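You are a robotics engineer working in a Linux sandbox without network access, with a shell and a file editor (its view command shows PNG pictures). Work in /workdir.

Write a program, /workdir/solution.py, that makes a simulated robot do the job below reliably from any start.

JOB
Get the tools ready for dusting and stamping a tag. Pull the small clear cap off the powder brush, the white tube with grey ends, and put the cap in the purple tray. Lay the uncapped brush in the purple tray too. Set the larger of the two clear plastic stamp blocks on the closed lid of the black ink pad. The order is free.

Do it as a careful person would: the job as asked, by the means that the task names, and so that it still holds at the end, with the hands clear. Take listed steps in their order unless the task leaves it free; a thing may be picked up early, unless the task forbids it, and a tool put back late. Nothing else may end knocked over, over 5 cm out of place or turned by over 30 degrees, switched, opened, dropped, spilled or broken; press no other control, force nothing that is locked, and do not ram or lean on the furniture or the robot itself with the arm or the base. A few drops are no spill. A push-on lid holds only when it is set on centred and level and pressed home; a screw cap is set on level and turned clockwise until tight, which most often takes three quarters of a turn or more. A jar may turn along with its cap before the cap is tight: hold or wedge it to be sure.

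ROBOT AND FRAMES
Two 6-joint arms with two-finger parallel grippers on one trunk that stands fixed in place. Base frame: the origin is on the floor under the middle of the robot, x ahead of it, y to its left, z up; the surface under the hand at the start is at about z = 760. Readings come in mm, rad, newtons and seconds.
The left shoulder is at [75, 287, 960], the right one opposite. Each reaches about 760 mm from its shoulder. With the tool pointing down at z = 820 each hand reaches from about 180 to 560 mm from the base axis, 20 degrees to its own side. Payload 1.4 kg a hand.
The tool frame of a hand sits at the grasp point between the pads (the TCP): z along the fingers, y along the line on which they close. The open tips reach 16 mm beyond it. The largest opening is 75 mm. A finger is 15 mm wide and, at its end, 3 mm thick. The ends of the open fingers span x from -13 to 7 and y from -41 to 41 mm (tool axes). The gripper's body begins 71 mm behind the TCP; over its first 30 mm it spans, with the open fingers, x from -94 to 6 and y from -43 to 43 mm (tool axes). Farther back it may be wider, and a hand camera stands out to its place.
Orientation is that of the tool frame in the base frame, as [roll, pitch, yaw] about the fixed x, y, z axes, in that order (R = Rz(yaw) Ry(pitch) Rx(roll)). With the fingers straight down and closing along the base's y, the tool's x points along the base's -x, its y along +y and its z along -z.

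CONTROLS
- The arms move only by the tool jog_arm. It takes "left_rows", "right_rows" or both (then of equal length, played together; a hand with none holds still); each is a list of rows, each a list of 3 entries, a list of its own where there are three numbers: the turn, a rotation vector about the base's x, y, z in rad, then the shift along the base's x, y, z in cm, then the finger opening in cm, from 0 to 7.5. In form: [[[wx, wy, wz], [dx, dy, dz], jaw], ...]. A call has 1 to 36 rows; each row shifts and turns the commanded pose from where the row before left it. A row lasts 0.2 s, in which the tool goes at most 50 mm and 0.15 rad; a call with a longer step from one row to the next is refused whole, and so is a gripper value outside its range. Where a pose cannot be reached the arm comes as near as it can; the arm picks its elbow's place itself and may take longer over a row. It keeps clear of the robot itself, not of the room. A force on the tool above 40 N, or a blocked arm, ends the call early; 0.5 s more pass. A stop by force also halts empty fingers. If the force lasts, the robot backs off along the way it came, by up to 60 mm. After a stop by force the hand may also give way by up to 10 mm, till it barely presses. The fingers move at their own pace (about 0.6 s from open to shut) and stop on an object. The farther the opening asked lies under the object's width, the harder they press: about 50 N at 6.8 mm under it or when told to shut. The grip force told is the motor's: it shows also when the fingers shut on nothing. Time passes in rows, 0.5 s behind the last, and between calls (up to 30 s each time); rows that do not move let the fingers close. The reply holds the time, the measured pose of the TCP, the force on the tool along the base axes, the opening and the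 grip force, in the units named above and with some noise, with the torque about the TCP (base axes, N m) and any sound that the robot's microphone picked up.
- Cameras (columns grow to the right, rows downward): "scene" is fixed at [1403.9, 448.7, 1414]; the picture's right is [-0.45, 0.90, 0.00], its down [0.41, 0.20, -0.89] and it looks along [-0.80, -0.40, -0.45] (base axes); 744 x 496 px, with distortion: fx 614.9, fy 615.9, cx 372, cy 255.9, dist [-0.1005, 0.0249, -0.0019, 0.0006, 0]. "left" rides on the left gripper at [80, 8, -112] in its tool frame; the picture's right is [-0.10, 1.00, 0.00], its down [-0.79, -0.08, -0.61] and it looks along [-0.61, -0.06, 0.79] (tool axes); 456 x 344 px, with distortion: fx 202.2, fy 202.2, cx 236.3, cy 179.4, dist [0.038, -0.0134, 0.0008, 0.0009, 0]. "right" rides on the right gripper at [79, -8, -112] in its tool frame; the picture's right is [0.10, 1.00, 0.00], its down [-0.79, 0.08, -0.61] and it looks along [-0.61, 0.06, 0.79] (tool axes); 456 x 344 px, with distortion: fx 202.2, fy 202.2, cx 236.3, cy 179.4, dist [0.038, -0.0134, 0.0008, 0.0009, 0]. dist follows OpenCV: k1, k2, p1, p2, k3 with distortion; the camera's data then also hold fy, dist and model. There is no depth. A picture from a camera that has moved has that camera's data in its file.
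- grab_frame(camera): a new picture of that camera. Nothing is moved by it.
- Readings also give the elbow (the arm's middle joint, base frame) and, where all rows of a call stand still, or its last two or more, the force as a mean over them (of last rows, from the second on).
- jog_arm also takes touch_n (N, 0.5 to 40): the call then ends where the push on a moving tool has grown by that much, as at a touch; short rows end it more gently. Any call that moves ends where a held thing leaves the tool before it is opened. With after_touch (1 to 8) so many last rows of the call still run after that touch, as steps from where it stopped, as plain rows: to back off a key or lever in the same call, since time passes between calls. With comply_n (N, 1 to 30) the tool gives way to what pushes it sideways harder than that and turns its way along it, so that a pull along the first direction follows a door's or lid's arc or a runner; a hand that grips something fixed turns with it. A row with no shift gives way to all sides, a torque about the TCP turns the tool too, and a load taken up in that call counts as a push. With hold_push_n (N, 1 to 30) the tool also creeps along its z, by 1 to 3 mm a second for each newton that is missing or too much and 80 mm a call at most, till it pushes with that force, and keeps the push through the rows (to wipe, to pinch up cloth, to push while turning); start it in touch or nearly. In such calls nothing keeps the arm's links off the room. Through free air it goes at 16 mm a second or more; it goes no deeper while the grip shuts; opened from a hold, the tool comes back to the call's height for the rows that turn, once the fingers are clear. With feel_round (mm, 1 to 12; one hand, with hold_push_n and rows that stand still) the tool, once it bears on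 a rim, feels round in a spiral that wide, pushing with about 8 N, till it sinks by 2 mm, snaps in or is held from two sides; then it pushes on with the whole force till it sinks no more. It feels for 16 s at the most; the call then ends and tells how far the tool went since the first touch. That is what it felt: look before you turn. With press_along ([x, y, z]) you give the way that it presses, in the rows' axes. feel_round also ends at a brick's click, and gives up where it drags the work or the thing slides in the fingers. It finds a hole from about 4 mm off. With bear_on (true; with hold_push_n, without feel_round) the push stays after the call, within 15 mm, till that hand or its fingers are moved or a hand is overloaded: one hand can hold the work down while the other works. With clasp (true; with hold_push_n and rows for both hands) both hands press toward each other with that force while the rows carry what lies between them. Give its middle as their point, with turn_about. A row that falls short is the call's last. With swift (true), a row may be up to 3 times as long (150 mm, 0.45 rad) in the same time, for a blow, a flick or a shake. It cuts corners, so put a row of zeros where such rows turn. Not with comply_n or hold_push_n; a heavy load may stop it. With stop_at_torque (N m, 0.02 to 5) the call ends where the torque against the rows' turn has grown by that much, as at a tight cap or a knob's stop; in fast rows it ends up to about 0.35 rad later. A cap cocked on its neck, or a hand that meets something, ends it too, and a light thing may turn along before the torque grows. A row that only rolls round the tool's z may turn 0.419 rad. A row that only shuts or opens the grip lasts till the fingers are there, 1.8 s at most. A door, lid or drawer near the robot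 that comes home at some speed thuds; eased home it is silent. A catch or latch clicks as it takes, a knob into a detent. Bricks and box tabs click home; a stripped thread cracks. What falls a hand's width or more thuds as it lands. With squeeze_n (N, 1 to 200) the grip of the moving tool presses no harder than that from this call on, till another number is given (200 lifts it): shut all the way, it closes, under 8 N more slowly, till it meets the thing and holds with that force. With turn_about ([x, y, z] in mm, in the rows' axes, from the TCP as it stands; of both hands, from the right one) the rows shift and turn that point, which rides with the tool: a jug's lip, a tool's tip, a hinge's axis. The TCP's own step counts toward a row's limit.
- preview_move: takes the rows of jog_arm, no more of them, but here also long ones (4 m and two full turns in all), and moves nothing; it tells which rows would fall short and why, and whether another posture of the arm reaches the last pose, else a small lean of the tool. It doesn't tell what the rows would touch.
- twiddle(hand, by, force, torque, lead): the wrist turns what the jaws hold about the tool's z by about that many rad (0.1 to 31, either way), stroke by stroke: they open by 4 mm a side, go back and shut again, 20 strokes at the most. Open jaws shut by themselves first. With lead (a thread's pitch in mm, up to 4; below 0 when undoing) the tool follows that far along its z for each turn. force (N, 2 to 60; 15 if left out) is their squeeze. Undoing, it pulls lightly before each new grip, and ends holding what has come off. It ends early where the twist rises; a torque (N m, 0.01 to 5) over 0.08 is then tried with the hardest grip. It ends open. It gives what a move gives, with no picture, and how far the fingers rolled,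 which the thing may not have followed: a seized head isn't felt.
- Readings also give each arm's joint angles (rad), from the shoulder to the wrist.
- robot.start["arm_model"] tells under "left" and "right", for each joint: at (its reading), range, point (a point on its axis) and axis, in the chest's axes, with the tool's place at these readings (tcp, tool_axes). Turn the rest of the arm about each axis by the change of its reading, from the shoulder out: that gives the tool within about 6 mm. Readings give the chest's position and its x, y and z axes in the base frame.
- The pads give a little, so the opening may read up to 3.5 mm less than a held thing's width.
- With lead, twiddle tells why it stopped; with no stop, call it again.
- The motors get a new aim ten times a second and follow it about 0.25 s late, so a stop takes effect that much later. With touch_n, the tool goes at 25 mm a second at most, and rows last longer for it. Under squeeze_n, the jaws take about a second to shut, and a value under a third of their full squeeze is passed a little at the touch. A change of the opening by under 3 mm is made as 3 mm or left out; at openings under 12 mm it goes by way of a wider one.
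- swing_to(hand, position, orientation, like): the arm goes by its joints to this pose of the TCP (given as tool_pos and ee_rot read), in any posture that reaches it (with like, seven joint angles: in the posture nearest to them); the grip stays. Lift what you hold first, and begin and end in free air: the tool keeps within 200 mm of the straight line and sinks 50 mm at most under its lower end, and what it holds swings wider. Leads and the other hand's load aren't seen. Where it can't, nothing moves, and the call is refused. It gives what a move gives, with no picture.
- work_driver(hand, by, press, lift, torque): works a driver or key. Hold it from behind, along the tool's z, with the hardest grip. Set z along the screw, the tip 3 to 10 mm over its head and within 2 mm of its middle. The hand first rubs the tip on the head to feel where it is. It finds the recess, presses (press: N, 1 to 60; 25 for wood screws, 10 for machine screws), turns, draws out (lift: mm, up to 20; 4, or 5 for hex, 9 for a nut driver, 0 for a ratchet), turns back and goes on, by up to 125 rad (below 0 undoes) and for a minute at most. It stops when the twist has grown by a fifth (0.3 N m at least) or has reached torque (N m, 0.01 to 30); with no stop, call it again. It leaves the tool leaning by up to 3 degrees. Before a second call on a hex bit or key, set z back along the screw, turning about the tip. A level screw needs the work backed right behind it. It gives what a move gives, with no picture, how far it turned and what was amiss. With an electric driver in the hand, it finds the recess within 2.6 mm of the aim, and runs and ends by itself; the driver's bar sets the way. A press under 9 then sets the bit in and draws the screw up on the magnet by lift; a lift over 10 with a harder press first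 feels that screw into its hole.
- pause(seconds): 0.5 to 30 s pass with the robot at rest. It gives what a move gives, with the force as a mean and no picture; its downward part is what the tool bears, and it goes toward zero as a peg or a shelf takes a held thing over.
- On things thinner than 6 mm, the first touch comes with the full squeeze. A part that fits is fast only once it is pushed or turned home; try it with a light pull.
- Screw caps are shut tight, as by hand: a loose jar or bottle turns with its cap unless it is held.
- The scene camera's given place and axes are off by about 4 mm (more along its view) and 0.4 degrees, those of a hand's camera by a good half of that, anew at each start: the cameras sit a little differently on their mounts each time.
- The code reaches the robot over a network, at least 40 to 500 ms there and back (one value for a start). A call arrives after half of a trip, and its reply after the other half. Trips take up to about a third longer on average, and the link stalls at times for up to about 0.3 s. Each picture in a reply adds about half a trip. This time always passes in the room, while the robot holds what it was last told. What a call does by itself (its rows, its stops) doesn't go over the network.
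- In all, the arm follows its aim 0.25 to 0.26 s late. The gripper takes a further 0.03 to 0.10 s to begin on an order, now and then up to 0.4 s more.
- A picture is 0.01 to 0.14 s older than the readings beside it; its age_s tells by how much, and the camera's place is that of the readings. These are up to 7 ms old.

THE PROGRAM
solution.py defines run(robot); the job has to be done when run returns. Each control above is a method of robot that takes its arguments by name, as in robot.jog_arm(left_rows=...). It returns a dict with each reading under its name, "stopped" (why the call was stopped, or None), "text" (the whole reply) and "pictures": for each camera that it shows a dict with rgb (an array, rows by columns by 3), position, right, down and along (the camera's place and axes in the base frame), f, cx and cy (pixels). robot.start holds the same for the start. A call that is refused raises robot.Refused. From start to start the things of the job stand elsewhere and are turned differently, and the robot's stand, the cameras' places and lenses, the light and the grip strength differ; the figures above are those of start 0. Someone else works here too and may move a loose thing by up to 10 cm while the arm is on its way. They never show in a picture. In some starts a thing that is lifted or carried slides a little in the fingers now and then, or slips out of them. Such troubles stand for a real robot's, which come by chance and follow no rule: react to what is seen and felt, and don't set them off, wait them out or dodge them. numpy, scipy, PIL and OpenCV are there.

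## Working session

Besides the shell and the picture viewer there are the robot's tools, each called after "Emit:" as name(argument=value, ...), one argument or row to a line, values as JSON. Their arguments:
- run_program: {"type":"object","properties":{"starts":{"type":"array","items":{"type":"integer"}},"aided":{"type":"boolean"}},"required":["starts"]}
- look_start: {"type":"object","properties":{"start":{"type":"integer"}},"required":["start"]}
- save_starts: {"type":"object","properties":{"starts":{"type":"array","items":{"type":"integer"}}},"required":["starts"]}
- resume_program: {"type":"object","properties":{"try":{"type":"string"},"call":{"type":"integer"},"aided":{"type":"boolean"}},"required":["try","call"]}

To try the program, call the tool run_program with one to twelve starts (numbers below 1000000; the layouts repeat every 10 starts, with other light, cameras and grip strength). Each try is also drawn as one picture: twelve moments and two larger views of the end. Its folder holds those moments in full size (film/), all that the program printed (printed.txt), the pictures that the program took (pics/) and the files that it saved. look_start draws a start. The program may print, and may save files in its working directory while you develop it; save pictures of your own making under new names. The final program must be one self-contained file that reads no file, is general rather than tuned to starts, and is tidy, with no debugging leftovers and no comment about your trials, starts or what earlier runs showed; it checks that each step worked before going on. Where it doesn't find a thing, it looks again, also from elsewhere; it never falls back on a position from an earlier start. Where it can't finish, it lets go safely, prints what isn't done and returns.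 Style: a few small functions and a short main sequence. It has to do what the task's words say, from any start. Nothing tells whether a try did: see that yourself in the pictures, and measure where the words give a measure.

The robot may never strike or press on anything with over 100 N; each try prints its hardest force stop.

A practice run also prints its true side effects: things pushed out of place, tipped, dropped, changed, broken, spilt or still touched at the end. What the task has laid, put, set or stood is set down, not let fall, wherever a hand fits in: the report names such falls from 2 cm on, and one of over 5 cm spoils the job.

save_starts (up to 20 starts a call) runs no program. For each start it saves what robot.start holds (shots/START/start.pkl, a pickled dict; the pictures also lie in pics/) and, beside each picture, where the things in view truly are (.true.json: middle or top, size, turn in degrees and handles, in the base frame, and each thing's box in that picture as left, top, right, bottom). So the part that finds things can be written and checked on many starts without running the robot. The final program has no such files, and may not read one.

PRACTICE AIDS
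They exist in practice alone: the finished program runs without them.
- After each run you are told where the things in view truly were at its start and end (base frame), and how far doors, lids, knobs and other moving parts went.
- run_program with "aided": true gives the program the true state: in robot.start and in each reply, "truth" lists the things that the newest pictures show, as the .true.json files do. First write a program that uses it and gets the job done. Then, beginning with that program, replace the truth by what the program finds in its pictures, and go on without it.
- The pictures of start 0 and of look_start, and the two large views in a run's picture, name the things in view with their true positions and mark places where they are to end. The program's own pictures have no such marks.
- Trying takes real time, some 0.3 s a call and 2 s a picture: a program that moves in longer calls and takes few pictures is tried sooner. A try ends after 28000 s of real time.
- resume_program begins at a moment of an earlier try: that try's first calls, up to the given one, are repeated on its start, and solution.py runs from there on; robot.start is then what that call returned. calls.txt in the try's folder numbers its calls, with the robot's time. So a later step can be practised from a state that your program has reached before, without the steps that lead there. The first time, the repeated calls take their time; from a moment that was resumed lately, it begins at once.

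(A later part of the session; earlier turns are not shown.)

Emit:
run_program(
  starts=[71,74,73,75,77,78],
  aided=true,
)

```text
start 71: the program ran to its end; ended at 418 s after 243 calls; force stops 0; side effects: none; picture: runs/032_start71/film.png
truly, at the start (base frame, mm): anti-static powder brush middle [542.0, -137.0, 776.0], turned -143.0 degrees; powder tray top [682.0, 103.0, 763.0], turned 21.0 degrees; large clear stamp middle [257.0, -128.0, 766.0], turned -96.0 degrees; ink pad lid middle [361.0, -191.0, 772.0], turned -135.0 degrees; watermark ink pad middle [361.0, -191.0, 767.0], turned -135.0 degrees; brush cap middle [565.0, -187.0, 774.0], turned -143.0 degrees; heat tool switch middle [602.0, -357.0, 792.0], turned to -0.0 degrees (shut 0.0, open -22.0); heat tool middle [610.0, -397.0, 792.0], turned -35.0 degrees; cross-lock tweezers middle [577.0, -493.0, 770.0], turned -51.0 degrees; tweezer arm middle [560.0, -485.0, 768.0], turned to -0.0 degrees (shut 0.0, open 4.0); powder tray middle [682.0, 103.0, 770.0], turned 21.0 degrees; wire stand middle [663.0, -435.0, 773.0], turned to -0.0 degrees (shut 0.0, open 62.0)
truly, at the end (base frame, mm): anti-static powder brush middle [692.0, 119.0, 779.0], turned 118.0 degrees; powder tray top [692.0, 105.0, 763.0], turned 22.0 degrees; large clear stamp middle [355.0, -193.0, 784.0], turned -97.0 degrees; ink pad lid middle [361.0, -191.0, 772.0], turned -135.0 degrees; watermark ink pad middle [361.0, -191.0, 767.0], turned -135.0 degrees; gel pen middle [233.0, -621.0, 764.0], turned -137.0 degrees; heat tool cord middle [470.0, -616.0, 768.0]; tweezer arm middle [560.0, -485.0, 768.0], turned to -0.0 degrees (shut 0.0, open 4.0); cross-lock tweezers middle [577.0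, -493.0, 770.0], turned -51.0 degrees; heat tool middle [610.0, -397.0, 792.0], turned -35.0 degrees; heat tool switch middle [602.0, -357.0, 792.0], turned to -0.0 degrees (shut 0.0, open -22.0); gel pen middle [296.0, -705.0, 764.0], turned -128.0 degrees; wire stand middle [663.0, -435.0, 773.0], turned to -0.0 degrees (shut 0.0, open 62.0)
truly, parts that move: heat tool switch turns from 0 (shut) to -22 (open) degrees: -0 at the start, -0 to -0 on the way, -0 at the end; tweezer arm turns from 0 (shut) to 4 (open) degrees: -0 at the start, -0 to -0 on the way, -0 at the end; wire stand turns from 0 (shut) to 62 (open) degrees: -0 at the start, -0 to -0 on the way, -0 at the end; right powder box latch turns from 0 (shut) to 100 (open) degrees: -0 at the start, -0 to -0 on the way, -0 at the end; left powder box latch turns from 0 (shut) to 100 (open) degrees: -0 at the start, -0 to -0 on the way, -0 at the end
Setback while trying to put the cap in the tray: injected slip
Setback while trying to put the cap in the tray: the left hand cannot reach there
Setback while trying to put the cap in the tray: the right hand missed the cap
Setback while trying to put the cap in the tray: the left hand cannot reach there
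Setback while trying to put the cap in the tray: the cap has moved
Setback while trying to put the cap in the tray: the cap is not where it was
NOT DONE: put the cap in the tray
Setback while trying to lay the brush in the tray: injected slip

start 74: the program ran to its end; ended at 399 s after 247 calls; force stops 0; side effects: none; picture: runs/032_start74/film.png
truly, at the start (base frame, mm): anti-static powder brush middle [542.0, -66.0, 776.0], turned -143.0 degrees; powder tray top [662.0, 228.0, 763.0], turned 59.0 degrees; large clear stamp middle [392.0, 82.0, 766.0], turned 131.0 degrees; ink pad lid middle [361.0, -120.0, 772.0], turned -135.0 degrees; gel pen middle [233.0, -550.0, 764.0], turned -137.0 degrees; gel pen middle [296.0, -634.0, 764.0], turned -128.0 degrees; heat tool cord middle [470.0, -545.0, 768.0]; card strip middle [152.0, -647.0, 760.0], turned -137.0 degrees; watermark ink pad middle [361.0, -120.0, 767.0], turned -135.0 degrees; tweezer arm middle [560.0, -414.0, 768.0], turned to -0.0 degrees (shut 0.0, open 4.0); cross-lock tweezers middle [577.0, -422.0, 770.0], turned -51.0 degrees; heat tool middle [610.0, -326.0, 792.0], turned -35.0 degrees; circle punch middle [317.0, -784.0, 785.0], turned 135.0 degrees; heat tool switch middle [602.0, -286.0, 792.0], turned to -0.0 degrees (shut 0.0, open -22.0); brush cap middle [565.0, -116.0, 774.0], turned -143.0 degrees; powder tray middle [662.0, 228.0, 770.0], turned 59.0 degrees
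truly, at the end (base frame, mm): anti-static powder brush middle [685.0, 214.0, 779.0], turned -32.0 degrees; powder tray top [660.0, 230.0, 763.0], turned 59.0 degrees; large clear stamp middle [358.0, -120.0, 784.0], turned 131.0 degrees; ink pad lid middle [361.0, -120.0, 772.0], turned -135.0 degrees; gel pen middle [233.0, -550.0, 764.0], turned -137.0 degrees; heat tool cord middle [470.0, -545.0, 768.0]; gel pen middle [296.0, -634.0, 764.0], turned -128.0 degrees; watermark ink pad middle [361.0, -120.0, 767.0], turned -135.0 degrees; tweezer arm middle [560.0, -414.0, 768.0], turned to -0.0 degrees (shut 0.0, open 4.0); cross-lock tweezers middle [577.0, -422.0, 770.0], turned -51.0 degrees; card strip middle [152.0, -647.0, 760.0], turned -137.0 degrees; heat tool middle [610.0, -326.0, 792.0], turned -35.0 degrees; heat tool switch middle [602.0, -286.0, 792.0], turned to -0.0 degrees (shut 0.0, open -22.0); brush cap middle [614.0, 201.0, 778.0], turned -113.0 degrees
truly, parts that move: tweezer arm turns from 0 (shut) to 4 (open) degrees: -0 at the start, -0 to -0 on the way, -0 at the end; heat tool switch turns from 0 (shut) to -22 (open) degrees: -0 at the start, -0 to -0 on the way, -0 at the end; left powder box latch turns from 0 (shut) to 100 (open) degrees: -0 at the start, -0 to -0 on the way, -0 at the end; right powder box latch turns from 0 (shut) to 100 (open) degrees: -0 at the start, -0 to -0 on the way, -0 at the end; wire stand turns from 0 (shut) to 62 (open) degrees: -0 at the start, -0 to -0 on the way, -0 at the end; punch lever turns from 0 (shut) to 18 (open) degrees: -0 at the start, -0 to -0 on the way, -0 at the end
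Setback while trying to set the large stamp on the ink pad: injected slip
Setback while trying to pull the cap off the brush: injected slip
Setback while trying to lay the brush in the tray: injected slip

start 73: the program ran to its end; ended at 365 s after 238 calls; force stops 0; side effects: powder brush was dropped, not set down; anti-static powder brush was let fall 5 cm into its place; picture: runs/032_start73/film.png
truly, at the start (base frame, mm): anti-static powder brush middle [472.0, -137.0, 776.0], turned -143.0 degrees; powder tray top [532.0, 168.0, 763.0], turned -21.0 degrees; large clear stamp middle [369.0, 47.0, 766.0], turned -142.0 degrees; ink pad lid middle [290.0, -191.0, 772.0], turned -135.0 degrees; gel pen middle [162.0, -621.0, 764.0], turned -137.0 degrees; heat tool cord middle [399.0, -616.0, 768.0]; tweezer arm middle [489.0, -485.0, 768.0], turned to -0.0 degrees (shut 0.0, open 4.0); cross-lock tweezers middle [507.0, -493.0, 770.0], turned -51.0 degrees; gel pen middle [226.0, -705.0, 764.0], turned -128.0 degrees; heat tool middle [539.0, -397.0, 792.0], turned -35.0 degrees; heat tool switch middle [531.0, -357.0, 792.0], turned to -0.0 degrees (shut 0.0, open -22.0); watermark ink pad middle [290.0, -191.0, 767.0], turned -135.0 degrees; powder tray middle [532.0, 168.0, 770.0], turned -21.0 degrees; card strip middle [35.0, -672.0, 760.0], turned -132.0 degrees; card strip middle [81.0, -718.0, 760.0], turned -137.0 degrees; wire stand middle [593.0, -435.0, 773.0], turned to -0.0 degrees (shut 0.0, open 62.0)
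truly, at the end (base frame, mm): anti-static powder brush middle [550.0, 186.0, 779.0], turned 62.0 degrees; powder tray top [534.0, 167.0, 763.0], turned -22.0 degrees; large clear stamp middle [290.0, -192.0, 784.0], turned -139.0 degrees; ink pad lid middle [290.0, -191.0, 772.0], turned -135.0 degrees; watermark ink pad middle [290.0, -191.0, 767.0], turned -135.0 degrees; tweezer arm middle [489.0, -485.0, 768.0], turned to -0.0 degrees (shut 0.0, open 4.0); heat tool middle [539.0, -397.0, 792.0], turned -35.0 degrees; heat tool switch middle [531.0, -357.0, 792.0], turned to -0.0 degrees (shut 0.0, open -22.0); cross-lock tweezers middle [507.0, -493.0, 770.0], turned -51.0 degrees; heat tool cord middle [399.0, -616.0, 768.0]; gel pen middle [162.0, -621.0, 764.0], turned -137.0 degrees; brush cap middle [473.0, 159.0, 774.0], turned -21.0 degrees; wire stand middle [593.0, -435.0, 773.0], turned to -0.0 degrees (shut 0.0, open 62.0); gel pen middle [226.0, -705.0, 764.0], turned -128.0 degrees; powder tray middle [534.0, 167.0, 770.0], turned -22.0 degrees; card strip middle [35.0, -672.0, 760.0], turned -132.0 degrees
truly, parts that move: tweezer arm turns from 0 (shut) to 4 (open) degrees: -0 at the start, -0 to -0 on the way, -0 at the end; heat tool switch turns from 0 (shut) to -22 (open) degrees: -0 at the start, -0 to -0 on the way, -0 at the end; wire stand turns from 0 (shut) to 62 (open) degrees: -0 at the start, -0 to -0 on the way, -0 at the end; left powder box latch turns from 0 (shut) to 100 (open) degrees: -0 at the start, -0 to -0 on the way, -0 at the end; right powder box latch turns from 0 (shut) to 100 (open) degrees: -0 at the start, -0 to -0 on the way, -0 at the end
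Setback while trying to set the large stamp on the ink pad: injected slip
Setback while trying to pull the cap off the brush: injected slip
Setback while trying to put the cap in the tray: injected slip
Setback while trying to lay the brush in the tray: injected slip

start 75: the program ran to its end; ended at 689 s after 333 calls; force stops 0; side effects: powder tray tipped; powder brush on the floor; powder brush/cap on the floor; powder tray was pushed out of place; powder brush was dropped, not set down; powder tray was dropped, not set down; picture: runs/032_start75/film.png
truly, at the start (base frame, mm): anti-static powder brush middle [472.0, -66.0, 776.0], turned -143.0 degrees; powder tray top [540.0, 130.0, 763.0], turned 162.0 degrees; large clear stamp middle [267.0, 26.0, 766.0], turned -31.0 degrees; ink pad lid middle [290.0, -120.0, 772.0], turned -135.0 degrees; watermark ink pad middle [290.0, -120.0, 767.0], turned -135.0 degrees; brush cap middle [494.0, -116.0, 774.0], turned -143.0 degrees; heat tool switch middle [531.0, -286.0, 792.0], turned to -0.0 degrees (shut 0.0, open -22.0); heat tool middle [539.0, -326.0, 792.0], turned -35.0 degrees; powder tray middle [540.0, 130.0, 770.0], turned 162.0 degrees; cross-lock tweezers middle [507.0, -422.0, 770.0], turned -51.0 degrees; tweezer arm middle [489.0, -414.0, 768.0], turned to -0.0 degrees (shut 0.0, open 4.0); wire stand middle [593.0, -364.0, 773.0], turned to -0.0 degrees (shut 0.0, open 62.0); right powder box latch middle [712.0, -168.0, 811.0], turned to -0.0 degrees (shut 0.0, open 100.0); craft mat middle [672.0, -247.0, 761.0], turned -135.0 degrees
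truly, at the end (base frame, mm): large clear stamp middle [291.0, -123.0, 784.0], turned -61.0 degrees; ink pad lid middle [290.0, -121.0, 772.0], turned -135.0 degrees; gel pen middle [162.0, -550.0, 764.0], turned -137.0 degrees; heat tool cord middle [399.0, -545.0, 768.0]; tweezer arm middle [489.0, -414.0, 768.0], turned to -0.0 degrees (shut 0.0, open 4.0); cross-lock tweezers middle [507.0, -422.0, 770.0], turned -51.0 degrees; heat tool middle [539.0, -326.0, 792.0], turned -35.0 degrees; watermark ink pad middle [290.0, -121.0, 767.0], turned -135.0 degrees; gel pen middle [226.0, -634.0, 764.0], turned -128.0 degrees; heat tool switch middle [531.0, -286.0, 792.0], turned to -0.0 degrees (shut 0.0, open -22.0); wire stand middle [593.0, -364.0, 773.0], turned to -0.0 degrees (shut 0.0, open 62.0); card strip middle [35.0, -601.0, 760.0], turned -132.0 degrees; card strip middle [81.0, -647.0, 760.0], turned -137.0 degrees; gift tag middle [594.0, -552.0, 763.0], turned -129.0 degrees; punch lever middle [247.0, -785.0, 818.0], turned to -0.0 degrees (shut 0.0, open 18.0); circle punch middle [246.0, -784.0, 785.0], turned 135.0 degrees
truly, parts that move: heat tool switch turns from 0 (shut) to -22 (open) degrees: -0 at the start, -0 to -0 on the way, -0 at the end; tweezer arm turns from 0 (shut) to 4 (open) degrees: -0 at the start, -0 to -0 on the way, -0 at the end; wire stand turns from 0 (shut) to 62 (open) degrees: -0 at the start, -0 to -0 on the way, -0 at the end; right powder box latch turns from 0 (shut) to 100 (open) degrees: -0 at the start, -0 to -0 on the way, -0 at the end; left powder box latch turns from 0 (shut) to 100 (open) degrees: -0 at the start, -0 to -0 on the way, -0 at the end; punch lever turns from 0 (shut) to 18 (open) degrees: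 -0 at the start, -0 to -0 on the way, -0 at the end
Setback while trying to set the large stamp on the ink pad: injected slip
Setback while trying to pull the cap off the brush: injected slip
Setback while trying to put the cap in the tray: injected slip
Setback while trying to lay the brush in the tray: injected slip
Setback while trying to lay the brush in the tray: the left hand cannot reach there
Setback while trying to lay the brush in the tray: the tray is not where it was
Setback while trying to lay the brush in the tray: the tray is nowhere to be seen
Setback while trying to lay the brush in the tray: the brush is nowhere to be seen
Setback while trying to lay the brush in the tray: the brush is nowhere to be seen
NOT DONE: lay the brush in the tray

start 77: the program ran to its end; ended at 585 s after 286 calls; force stops 0; side effects: none; picture: runs/032_start77/film.png
truly, at the start (base frame, mm): anti-static powder brush middle [507.0, -172.0, 776.0], turned -143.0 degrees; powder tray top [655.0, 92.0, 763.0], turned -116.0 degrees; large clear stamp middle [237.0, -139.0, 766.0], turned 121.0 degrees; ink pad lid middle [325.0, -226.0, 772.0], turned -135.0 degrees; watermark ink pad middle [325.0, -226.0, 767.0], turned -135.0 degrees; brush cap middle [529.0, -222.0, 774.0], turned -143.0 degrees; heat tool switch middle [566.0, -392.0, 792.0], turned to -0.0 degrees (shut 0.0, open -22.0); heat tool middle [575.0, -432.0, 792.0], turned -35.0 degrees; powder tray middle [655.0, 92.0, 770.0], turned -116.0 degrees; cross-lock tweezers middle [542.0, -528.0, 770.0], turned -51.0 degrees; tweezer arm middle [525.0, -520.0, 768.0], turned to -0.0 degrees (shut 0.0, open 4.0); wire stand middle [628.0, -470.0, 773.0], turned to -0.0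 degrees (shut 0.0, open 62.0)
truly, at the end (base frame, mm): anti-static powder brush middle [659.0, 83.0, 779.0], turned -39.0 degrees; powder tray top [655.0, 92.0, 763.0], turned -116.0 degrees; large clear stamp middle [321.0, -229.0, 784.0], turned 117.0 degrees; ink pad lid middle [325.0, -226.0, 772.0], turned -135.0 degrees; watermark ink pad middle [325.0, -226.0, 767.0], turned -135.0 degrees; heat tool switch middle [566.0, -392.0, 792.0], turned to -0.0 degrees (shut 0.0, open -22.0); heat tool middle [575.0, -432.0, 792.0], turned -35.0 degrees; gel pen middle [198.0, -656.0, 764.0], turned -137.0 degrees; heat tool cord middle [434.0, -651.0, 768.0]; gel pen middle [261.0, -740.0, 764.0], turned -128.0 degrees; wire stand middle [628.0, -470.0, 773.0], turned to -0.0 degrees (shut 0.0, open 62.0); card strip middle [71.0, -707.0, 760.0], turned -132.0 degrees; card strip middle [117.0, -753.0, 760.0], turned -137.0 degrees
truly, parts that move: heat tool switch turns from 0 (shut) to -22 (open) degrees: -0 at the start, -0 to -0 on the way, -0 at the end; tweezer arm turns from 0 (shut) to 4 (open) degrees: -0 at the start, -0 to -0 on the way, -0 at the end; wire stand turns from 0 (shut) to 62 (open) degrees: -0 at the start, -0 to -0 on the way, -0 at the end; right powder box latch turns from 0 (shut) to 100 (open) degrees: -0 at the start, -0 to -0 on the way, -0 at the end; left powder box latch turns from 0 (shut) to 100 (open) degrees: -0 at the start, -0 to -0 on the way, -0 at the end
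Setback while trying to pull the cap off the brush: injected slip
Setback while trying to put the cap in the tray: injected slip
Setback while trying to put the cap in the tray: the cap is nowhere to be seen
Setback while trying to put the cap in the tray: the cap is nowhere to be seen
Setback while trying to put the cap in the tray: the right hand cannot reach there
Setback while trying to put the cap in the tray: the right hand missed the cap
Setback while trying to put the cap in the tray: the cap is nowhere to be seen
NOT DONE: put the cap in the tray

start 78: the program ran to its end; ended at 376 s after 205 calls; force stops 0; side effects: none; picture: runs/032_start78/film.png
truly, at the start (base frame, mm): anti-static powder brush middle [507.0, -102.0, 776.0], turned -143.0 degrees; powder tray top [517.0, 173.0, 763.0], turned 125.0 degrees; large clear stamp middle [254.0, -90.0, 766.0], turned -107.0 degrees; ink pad lid middle [325.0, -156.0, 772.0], turned -135.0 degrees; gel pen middle [197.0, -585.0, 764.0], turned -137.0 degrees; heat tool cord middle [434.0, -581.0, 768.0]; gel pen middle [261.0, -669.0, 764.0], turned -128.0 degrees; card strip middle [71.0, -636.0, 760.0], turned -132.0 degrees; tweezer arm middle [525.0, -450.0, 768.0], turned to -0.0 degrees (shut 0.0, open 4.0); card strip middle [117.0, -682.0, 760.0], turned -137.0 degrees; cross-lock tweezers middle [542.0, -458.0, 770.0], turned -51.0 degrees; watermark ink pad middle [325.0, -156.0, 767.0], turned -135.0 degrees; powder tray middle [517.0, 173.0, 770.0], turned 125.0 degrees; heat tool middle [575.0, -362.0, 792.0], turned -35.0 degrees; heat tool switch middle [566.0, -322.0, 792.0], turned to -0.0 degrees (shut 0.0, open -22.0); circle punch middle [282.0, -819.0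, 785.0], turned 135.0 degrees
truly, at the end (base frame, mm): anti-static powder brush middle [505.0, 162.0, 779.0], turned -141.0 degrees; powder tray top [517.0, 173.0, 763.0], turned 125.0 degrees; large clear stamp middle [322.0, -156.0, 784.0], turned -109.0 degrees; ink pad lid middle [323.0, -153.0, 772.0], turned -135.0 degrees; gel pen middle [197.0, -585.0, 764.0], turned -137.0 degrees; watermark ink pad middle [323.0, -153.0, 767.0], turned -135.0 degrees; heat tool cord middle [434.0, -581.0, 768.0]; tweezer arm middle [525.0, -450.0, 768.0], turned to -0.0 degrees (shut 0.0, open 4.0); cross-lock tweezers middle [542.0, -458.0, 770.0], turned -51.0 degrees; heat tool middle [575.0, -362.0, 792.0], turned -35.0 degrees; heat tool switch middle [566.0, -322.0, 792.0], turned to -0.0 degrees (shut 0.0, open -22.0); gel pen middle [261.0, -669.0, 764.0], turned -128.0 degrees; powder tray middle [517.0, 173.0, 770.0], turned 125.0 degrees; card strip middle [71.0, -636.0, 760.0], turned -132.0 degrees; card strip middle [117.0, -682.0, 760.0], turned -137.0 degrees; wire stand middle [628.0, -400.0, 773.0], turned to -0.0 degrees (shut 0.0, open 62.0)
truly, parts that move: tweezer arm turns from 0 (shut) to 4 (open) degrees: -0 at the start, -0 to -0 on the way, -0 at the end; heat tool switch turns from 0 (shut) to -22 (open) degrees: -0 at the start, -0 to -0 on the way, -0 at the end; wire stand turns from 0 (shut) to 62 (open) degrees: -0 at the start, -0 to -0 on the way, -0 at the end; right powder box latch turns from 0 (shut) to 100 (open) degrees: -0 at the start, -0 to -0 on the way, -0 at the end; left powder box latch turns from 0 (shut) to 100 (open) degrees: -0 at the start, -0 to -0 on the way, -0 at the end
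Setback while trying to set the large stamp on the ink pad: injected slip
Setback while trying to put the cap in the tray: injected slip
```

```bash
cd /workdir && cp tmp/final_solution.py solution.py; awk '/INJECT \(.brush., .left/{f=1} f' runs/032_start75/notes.txt | cut -c1-250 | head -32; grep -E "^(2[0-6][0-9]) " runs/032_start75/trace.txt | cut -c1-220 | tail -42
```

```text
[223 t401 p38] INJECT ('brush', 'left') [490.  58. 825.] stow_brush/place/approach/travel
[223 t401 p38] SETBACK injected slip stow_brush/place/approach/travel/_play2
[229 t411 p39] search scene brush [476.  57. 776.] 0.66 
[231 t420 p40] search left brush [481.  62. 765.] 0.97 
[233 t425 p41] search left tray [543. 134. 761.] 0.95 [  6.5  -3.8 -12.7]
[233 t425 p41] search left brush [483.  63. 765.] 0.98 [  1.2   0.2 -11. ]
[233 t425 p41] LIES brush False [[-17.0, 97.0, 2.0], [91.0, 73.0, 2.0]]
[236 t431 p42] search left brush [479.  60. 771.] 0.98 [-3.2 -3.1 -5.4]
[238 t433 p43] search left brush [481.  58. 770.] 0.85 [ 1.9 -1.9 -0.8]
[242 t437 p44] search left brush [482.  58. 772.] 0.86 [ 0.7 -0.1  1.8]
[251 t449 p44] pregrip left lag [ 1.1  0.1 -3.5] strain 0.00 pitch/roll [-17. -15.] in tool [15.9  1.3 11.4]
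[253 t456 p44] grip left brush 36.1
[256 t460 p45] refit left brush 0.80 [ 4.7 -9.6 -5.7] 7 deg
[258 t463 p46] search left tray [552. 184. 810.] 0.29 [ 9.6 50.1 35.9]
[258 t463 p46] SETBACK the left hand cannot reach there stow_brush/place/approach/travel/refuse
[261 t468 p47] refit left brush 0.87 [ 1.2  1.6 -0.7] 3 deg
[263 t471 p48] search left tray None 0.00 
[263 t471 p48] SETBACK the tray is not where it was stow_brush/place/approach/see/miss
[266 t480 p49] search scene tray None 0.00 
[268 t486 p50] search left tray None 0.00 
[270 t489 p51] search left tray None 0.00 
[272 t494 p52] search left tray None 0.00 
[273 t498 p52] SOUND ['heard: thud, thud, thud, thud']
[274 t498 p53] search left tray None 0.00 
[276 t503 p54] search left tray None 0.00 
[278 t508 p55] search left tray None 0.00 
[280 t511 p56] search left tray None 0.00 
[282 t516 p57] search left tray None 0.00 
[284 t519 p58] search left tray None 0.00 
[286 t523 p59] search left tray None 0.00 
[286 t523 p59] SETBACK the tray is nowhere to be seen stow_brush/place/find/miss
[290 t532 p60] search scene brush None 0.00 
202 right rows 2 cmd [428.4 -20.2 852.4] at [427.5 -23.4 843.9] lead [ 0.3 -0.7 -0.7  0.6 -0.   0.2] F [0.4, 0.2, -3.7] w 44.5 fetch/put_aside/put/withdraw/move/_play2
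203 right rows 29 cmd [ 266.  -379.5  951.5] at [ 269.  -379.2  950.6] lead [-0.3 -0.8  0.5  0.1  0.1 -0.7] F [3.1, 0.0, 1.6] w 74.5 place/fetch/put_aside/park/travel/_play2
204 left rows 2 cmd [267.2 380.5 951.8] at [269.6 380.9 950.8] lead [ 0.1 -0.5  0.3  0.3  0.1 -0.3] F [1.5, 0.1, 0.9] w 74.5 stow_brush/place/fetch/pick/open/_play2
205 left rows 22 cmd [423.9 -17.5 853.8] at [425.1 -16.9 856.7] lead [-0.2  0.3  0.1 -0.1  0.1 -0.1] F [3.4, -3.7, 1.7] w 74.5 /place/fetch/pick/approach/travel/_play2
207 left rows 2 cmd [417.6 -11.9 825.6] at [415.6 -11.2 820. ] lead [ 0.1 -0.9  0.3 -0.4  0.2 -0.5] F [6.9, -7.1, -1.9] w 74.5 sh/place/fetch/pick/approach/move/_play2
208 left rows 1 cmd [420.  -16.2 830.4] at [417.8 -13.2 823.8] lead [-0.1 -0.6 -0.4 -0.   0.1 -0.3] F [7.3, -6.1, -1.1] w 74.5 sh/place/fetch/pick/approach/move/_play2
210 left rows 2 cmd [423.3 -13.8 799.4] at [422.3 -13.8 800.6] lead [ 0.1  0.3 -0.3  0.1 -0.2  0.1] F [-7.0, 5.6, 0.7] w 74.5 sh/place/fetch/pick/approach/move/_play2
212 left rows 1 cmd [425.2 -15.6 797. ] at [424.3 -16.1 799.3] lead [ 0.2  0.6 -0.6  0.3 -0.3 -0.2] F [-5.5, 3.9, -0.7] w 57.0 stow_brush/place/fetch/pick/move/_play2
213 left rows 1 cmd [428.5 -18.8 806.4] at [425.9 -17.6 801.7] lead [ 0.1 -0.4 -0.3  0.1 -0.2  0.2] F [-2.8, 1.1, -2.1] w 56.6 stow_brush/place/fetch/pick/move/_play2
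214 left rows 1 cmd [424.2 -15.2 798.6] at [424.4 -16.3 799.4] lead [ 0.1  0.1  0.1  0.1 -0.  -0.2] F [1.8, -2.0, 2.1] w 56.6 stow_brush/place/fetch/pick/move/_play2
215 left rows 3 cmd [422.8 -14.3 771.7] at [424.3 -16.6 778.4] lead [ 0.1  0.7  0.2 -0.2  0.1  0.2] F [1.5, -1.8, 1.9] w 56.6 stow_brush/place/fetch/pick/move/_play2
216 left rows 3 cmd [422.8 -14.3 771.7] at [424.6 -15.9 777. ] lead [ 0.   0.6  0.   0.  -0.1  0.2] F [2.0, -0.8, 2.4] w 29.6 rush/place/fetch/pick/_grip2/grip/_play2
218 left rows 4 cmd [426.6 -17.6 828.9] at [423.5 -14.3 819.7] lead [-0.1 -1.2  0.1 -0.5  0.  -0.1] F [-1.1, 0.3, -3.2] w 29.6 stow_brush/place/fetch/pick/move/_play2
221 left rows 5 cmd [488.8  60.5 822.6] at [488.1  59.  823.5] lead [ 0.1  0.1  0.1 -0.1  0.2 -0.1] F [1.0, 0.7, 0.3] w 29.6 stow_brush/place/approach/travel/_play2
225 left rows 2 cmd [488.8  60.5 822.6] at [489.8  58.7 824.6] lead [ 0.1 -0.2  0.8 -0.5  0.1 -0. ] F [-4.8, 1.9, 0.0] w 14.1 regroup/open/_play2
226 left rows 4 cmd [491.4  57.8 866.7] at [488.8  59.7 857. ] lead [-0.  -0.8 -0.7  0.4 -0.  -0. ] F [-3.5, 2.7, -1.9] w 14.1 regroup/withdraw/move/_play2
227 left rows 2 cmd [487.5  60.3 896.6] at [486.4  61.6 886.4] lead [-0.1 -0.9 -0.6  0.5  0.  -0.1] F [0.0, 0.0, -2.2] w 14.1 regroup/withdraw/move/_play2
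228 left rows 21 cmd [266.2 379.7 952.2] at [271.  379.4 950.9] lead [ 0.5 -0.8  0.5  0.5 -0.3  0.6] F [3.8, -0.2, 1.1] w 74.9 regroup/park/travel/_play2
230 left rows 20 cmd [411.8  63.  896.4] at [410.4  65.  896.3] lead [-0.3  0.3 -0.3 -0.2  0.5 -0.2] F [-3.3, 2.1, 0.0] w 74.9 nd/views/<genexpr>/look_at/travel/_play2
232 left rows 3 cmd [404.9  60.9 903.4] at [406.   62.6 898.9] lead [-0.4 -0.5 -0.3  0.5  0.4 -0.4] F [-0.3, 2.2, -0.9] w 74.9 stow_brush/place/look_at/travel/_play2
234 left rows 2 cmd [404.9  60.9 903.4] at [406.1  62.4 899. ] lead [-0.4 -0.5 -0.2  0.5  0.4 -0.3] F [-0.3, 1.5, -2.1] w 74.9 stow_brush/place/fetch/pick/open/_play2
235 left rows 17 cmd [484.4  72.9 853.5] at [483.8  72.6 855.8] lead [ 0.2  0.9 -1.   0.7 -0.5  0.2] F [-11.4, 3.6, -0.4] w 74.9 /place/fetch/pick/approach/travel/_play2
237 left rows 2 cmd [479.   63.4 815.4] at [481.5  65.3 820.9] lead [-0.2  0.8 -0.2  0.1 -0.2 -0.5] F [3.2, -1.9, 1.7] w 74.9 sh/place/fetch/pick/approach/move/_play2
239 left rows 2 cmd [486.6  58.6 796.5] at [484.3  61.3 797.9] lead [-0.   0.6 -0.6 -0.4 -0.3 -0.2] F [-5.9, 2.3, -0.4] w 74.9 sh/place/fetch/pick/approach/move/_play2
240 left rows 1 cmd [492.1  57.  809.5] at [489.7  60.  800.3] lead [-0.2 -0.8 -0.5  0.4 -0.1  0.2] F [3.0, -1.7, -1.8] w 74.9 sh/place/fetch/pick/approach/move/_play2
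241 left rows 1 cmd [485.4  59.4 806.6] at [484.9  60.5 800. ] lead [-0.1 -0.7 -0.2  0.5  0.1 -0.1] F [3.2, -1.0, -0.7] w 74.9 sh/place/fetch/pick/approach/move/_play2
243 left rows 1 cmd [487.   56.  796.1] at [489.2  57.6 800.9] lead [-0.2  0.9 -0.6  0.5 -0.2 -0.2] F [-2.4, 0.2, 1.4] w 58.1 stow_brush/place/fetch/pick/move/_play2
244 left rows 1 cmd [489.5  54.2 795. ] at [490.7  55.5 797.6] lead [-0.2  0.4 -0.1  0.  -0.1  0.1] F [0.9, -0.4, 1.6] w 58.5 stow_brush/place/fetch/pick/move/_play2
245 left rows 1 cmd [487.8  56.4 803.5] at [489.1  58.4 796.1] lead [-0.2 -1.1  0.4  0.3 -0.2 -0.2] F [5.8, -2.9, 0.0] w 58.1 stow_brush/place/fetch/pick/move/_play2
246 left rows 1 cmd [490.4  53.5 808.5] at [489.5  55.9 800.3] lead [-0.2 -1.1  0.2 -0.  -0.1 -0.1] F [1.0, 0.1, -0.7] w 58.1 stow_brush/place/fetch/pick/move/_play2
247 left rows 3 cmd [486.   57.3 770.9] at [493.4  56.  786.3] lead [-0.1  1.5  0.8 -0.6 -0.3 -0.2] F [-2.1, 0.1, 4.7] w 58.1 stow_brush/place/fetch/pick/move/_play2
248 left rows 2 cmd [481.6  57.7 762.4] at [493.1  55.6 785.8] lead [-0.2  2.4  1.  -0.6 -0.3  0.1] F [1.9, -1.4, 7.6] w 58.1 stow_brush/place/fetch/pick/move/_play2
249 left rows 2 cmd [476.5  60.5 754.8] at [492.8  55.5 785.1] lead [-0.2  3.1  1.1 -0.1 -0.1  0. ] F [-5.6, 2.4, 9.8] w 58.1 stow_brush/place/fetch/pick/move/_play2
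250 left rows 2 cmd [474.7  61.6 752. ] at [492.6  55.  784.9] lead [-0.1  3.4  1.1  0.1 -0.1  0.1] F [0.1, 0.0, 9.4] w 58.1 stow_brush/place/fetch/pick/move/_play2
251 left rows 1 cmd [492.6  55.  790.5] at [493.7  55.1 787. ] lead [-0.1 -0.3 -0.3  0.8  0.   0.2] F [8.8, -3.4, 1.1] w 58.1 w_brush/place/fetch/pick/ease_off/_play2
252 left rows 3 cmd [492.6  55.  790.5] at [495.   56.5 788.6] lead [-0.1 -0.1 -0.3  0.8 -0.7  0.2] F [1.2, -0.2, 2.5] w 36.5 rush/place/fetch/pick/_grip2/grip/_play2
254 left rows 4 cmd [495.5  56.3 840.7] at [493.5  60.2 826.5] lead [-0.  -1.4 -0.3  0.3 -0.9 -0. ] F [1.3, 0.2, -2.5] w 33.8 stow_brush/place/fetch/pick/move/_play2
257 left rows 8 cmd [542.1 132.5 842.7] at [539.8 132.4 842.7] lead [-0.1  0.5 -0.9  0.2  0.5 -0.1] F [-14.4, 3.7, -2.0] w 33.4 stow_brush/place/approach/travel/_play2
262 left rows 6 cmd [554.9 195.3 852.2] at [550.  193.  841.7] lead [ 0.2 -1.  -0.3 -0.2  0.7  0.3] F [4.8, -2.1, -2.5] w 33.4 stow_brush/place/approach/travel/_play2
265 left rows 22 cmd [267.4 379.6 952.3] at [267.8 377.5 951.1] lead [ 0.5 -0.2 -0.1  0.1 -0.   0.5] F [2.9, 1.7, 1.7] w 33.1 rush/place/find/views/park/travel/_play2
267 left rows 16 cmd [477.2 184.  896.3] at [471.7 184.8 893.3] lead [-0.   0.2 -0.7 -0.5  0.4  0. ] F [0.5, 0.6, -0.3] w 33.1 nd/views/<genexpr>/look_at/travel/_play2
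269 left rows 6 cmd [542.9 246.  896.9] at [539.5 244.3 893.5] lead [ 0.2  0.3 -1.2  0.6 -0.   0.4] F [-7.3, 0.9, -2.2] w 33.1 nd/views/<genexpr>/look_at/travel/_play2
```

View /workdir/runs/032_start75/film.png

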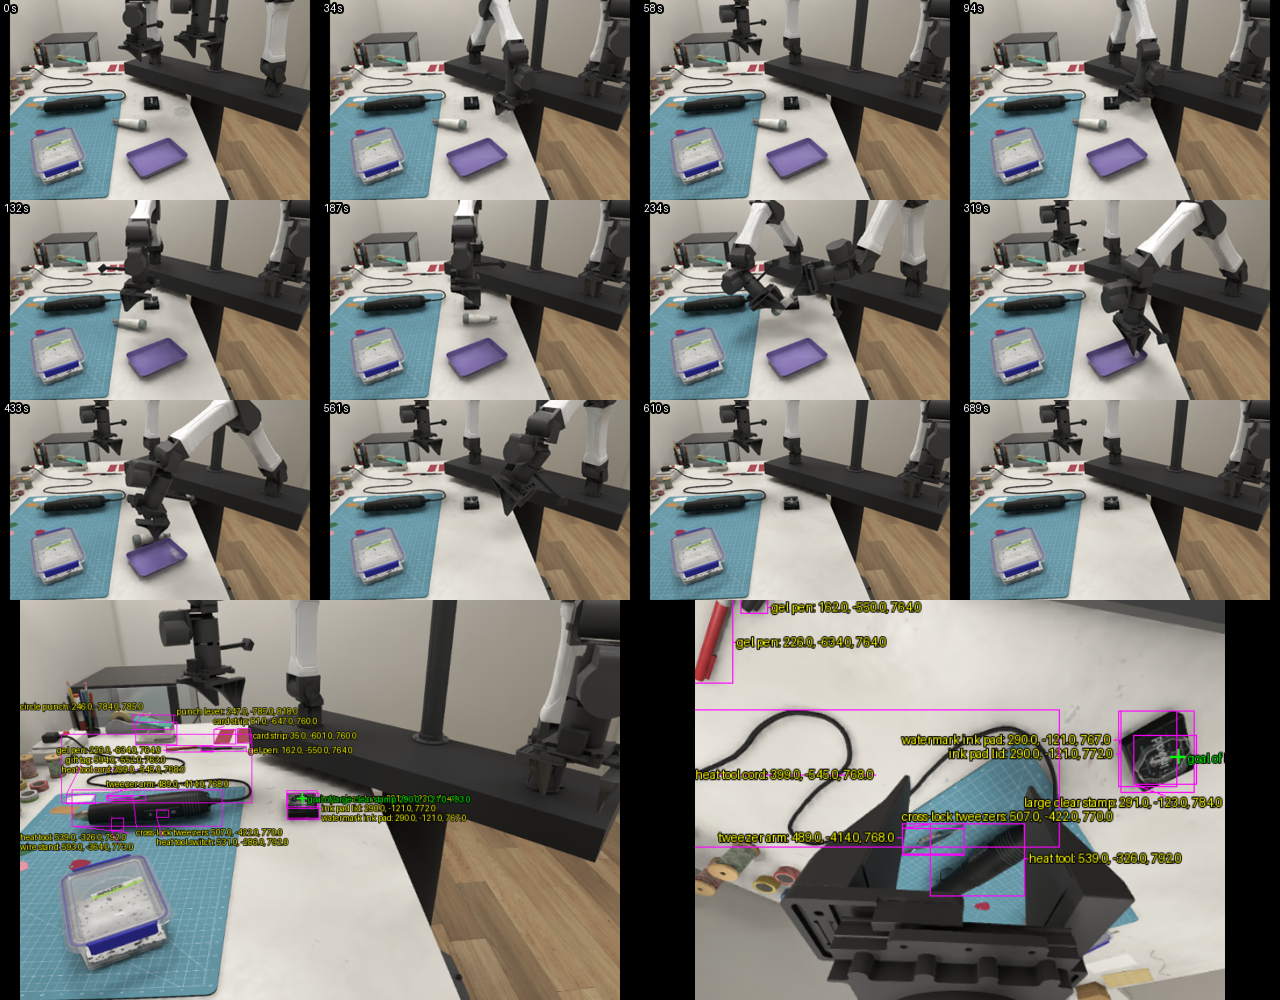

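```bash
cd /workdir && OMP_NUM_THREADS=1 python tmp/show.py 032_start75 "[41,44,45,46,48,49]" 3 m0
```

```text
82
```

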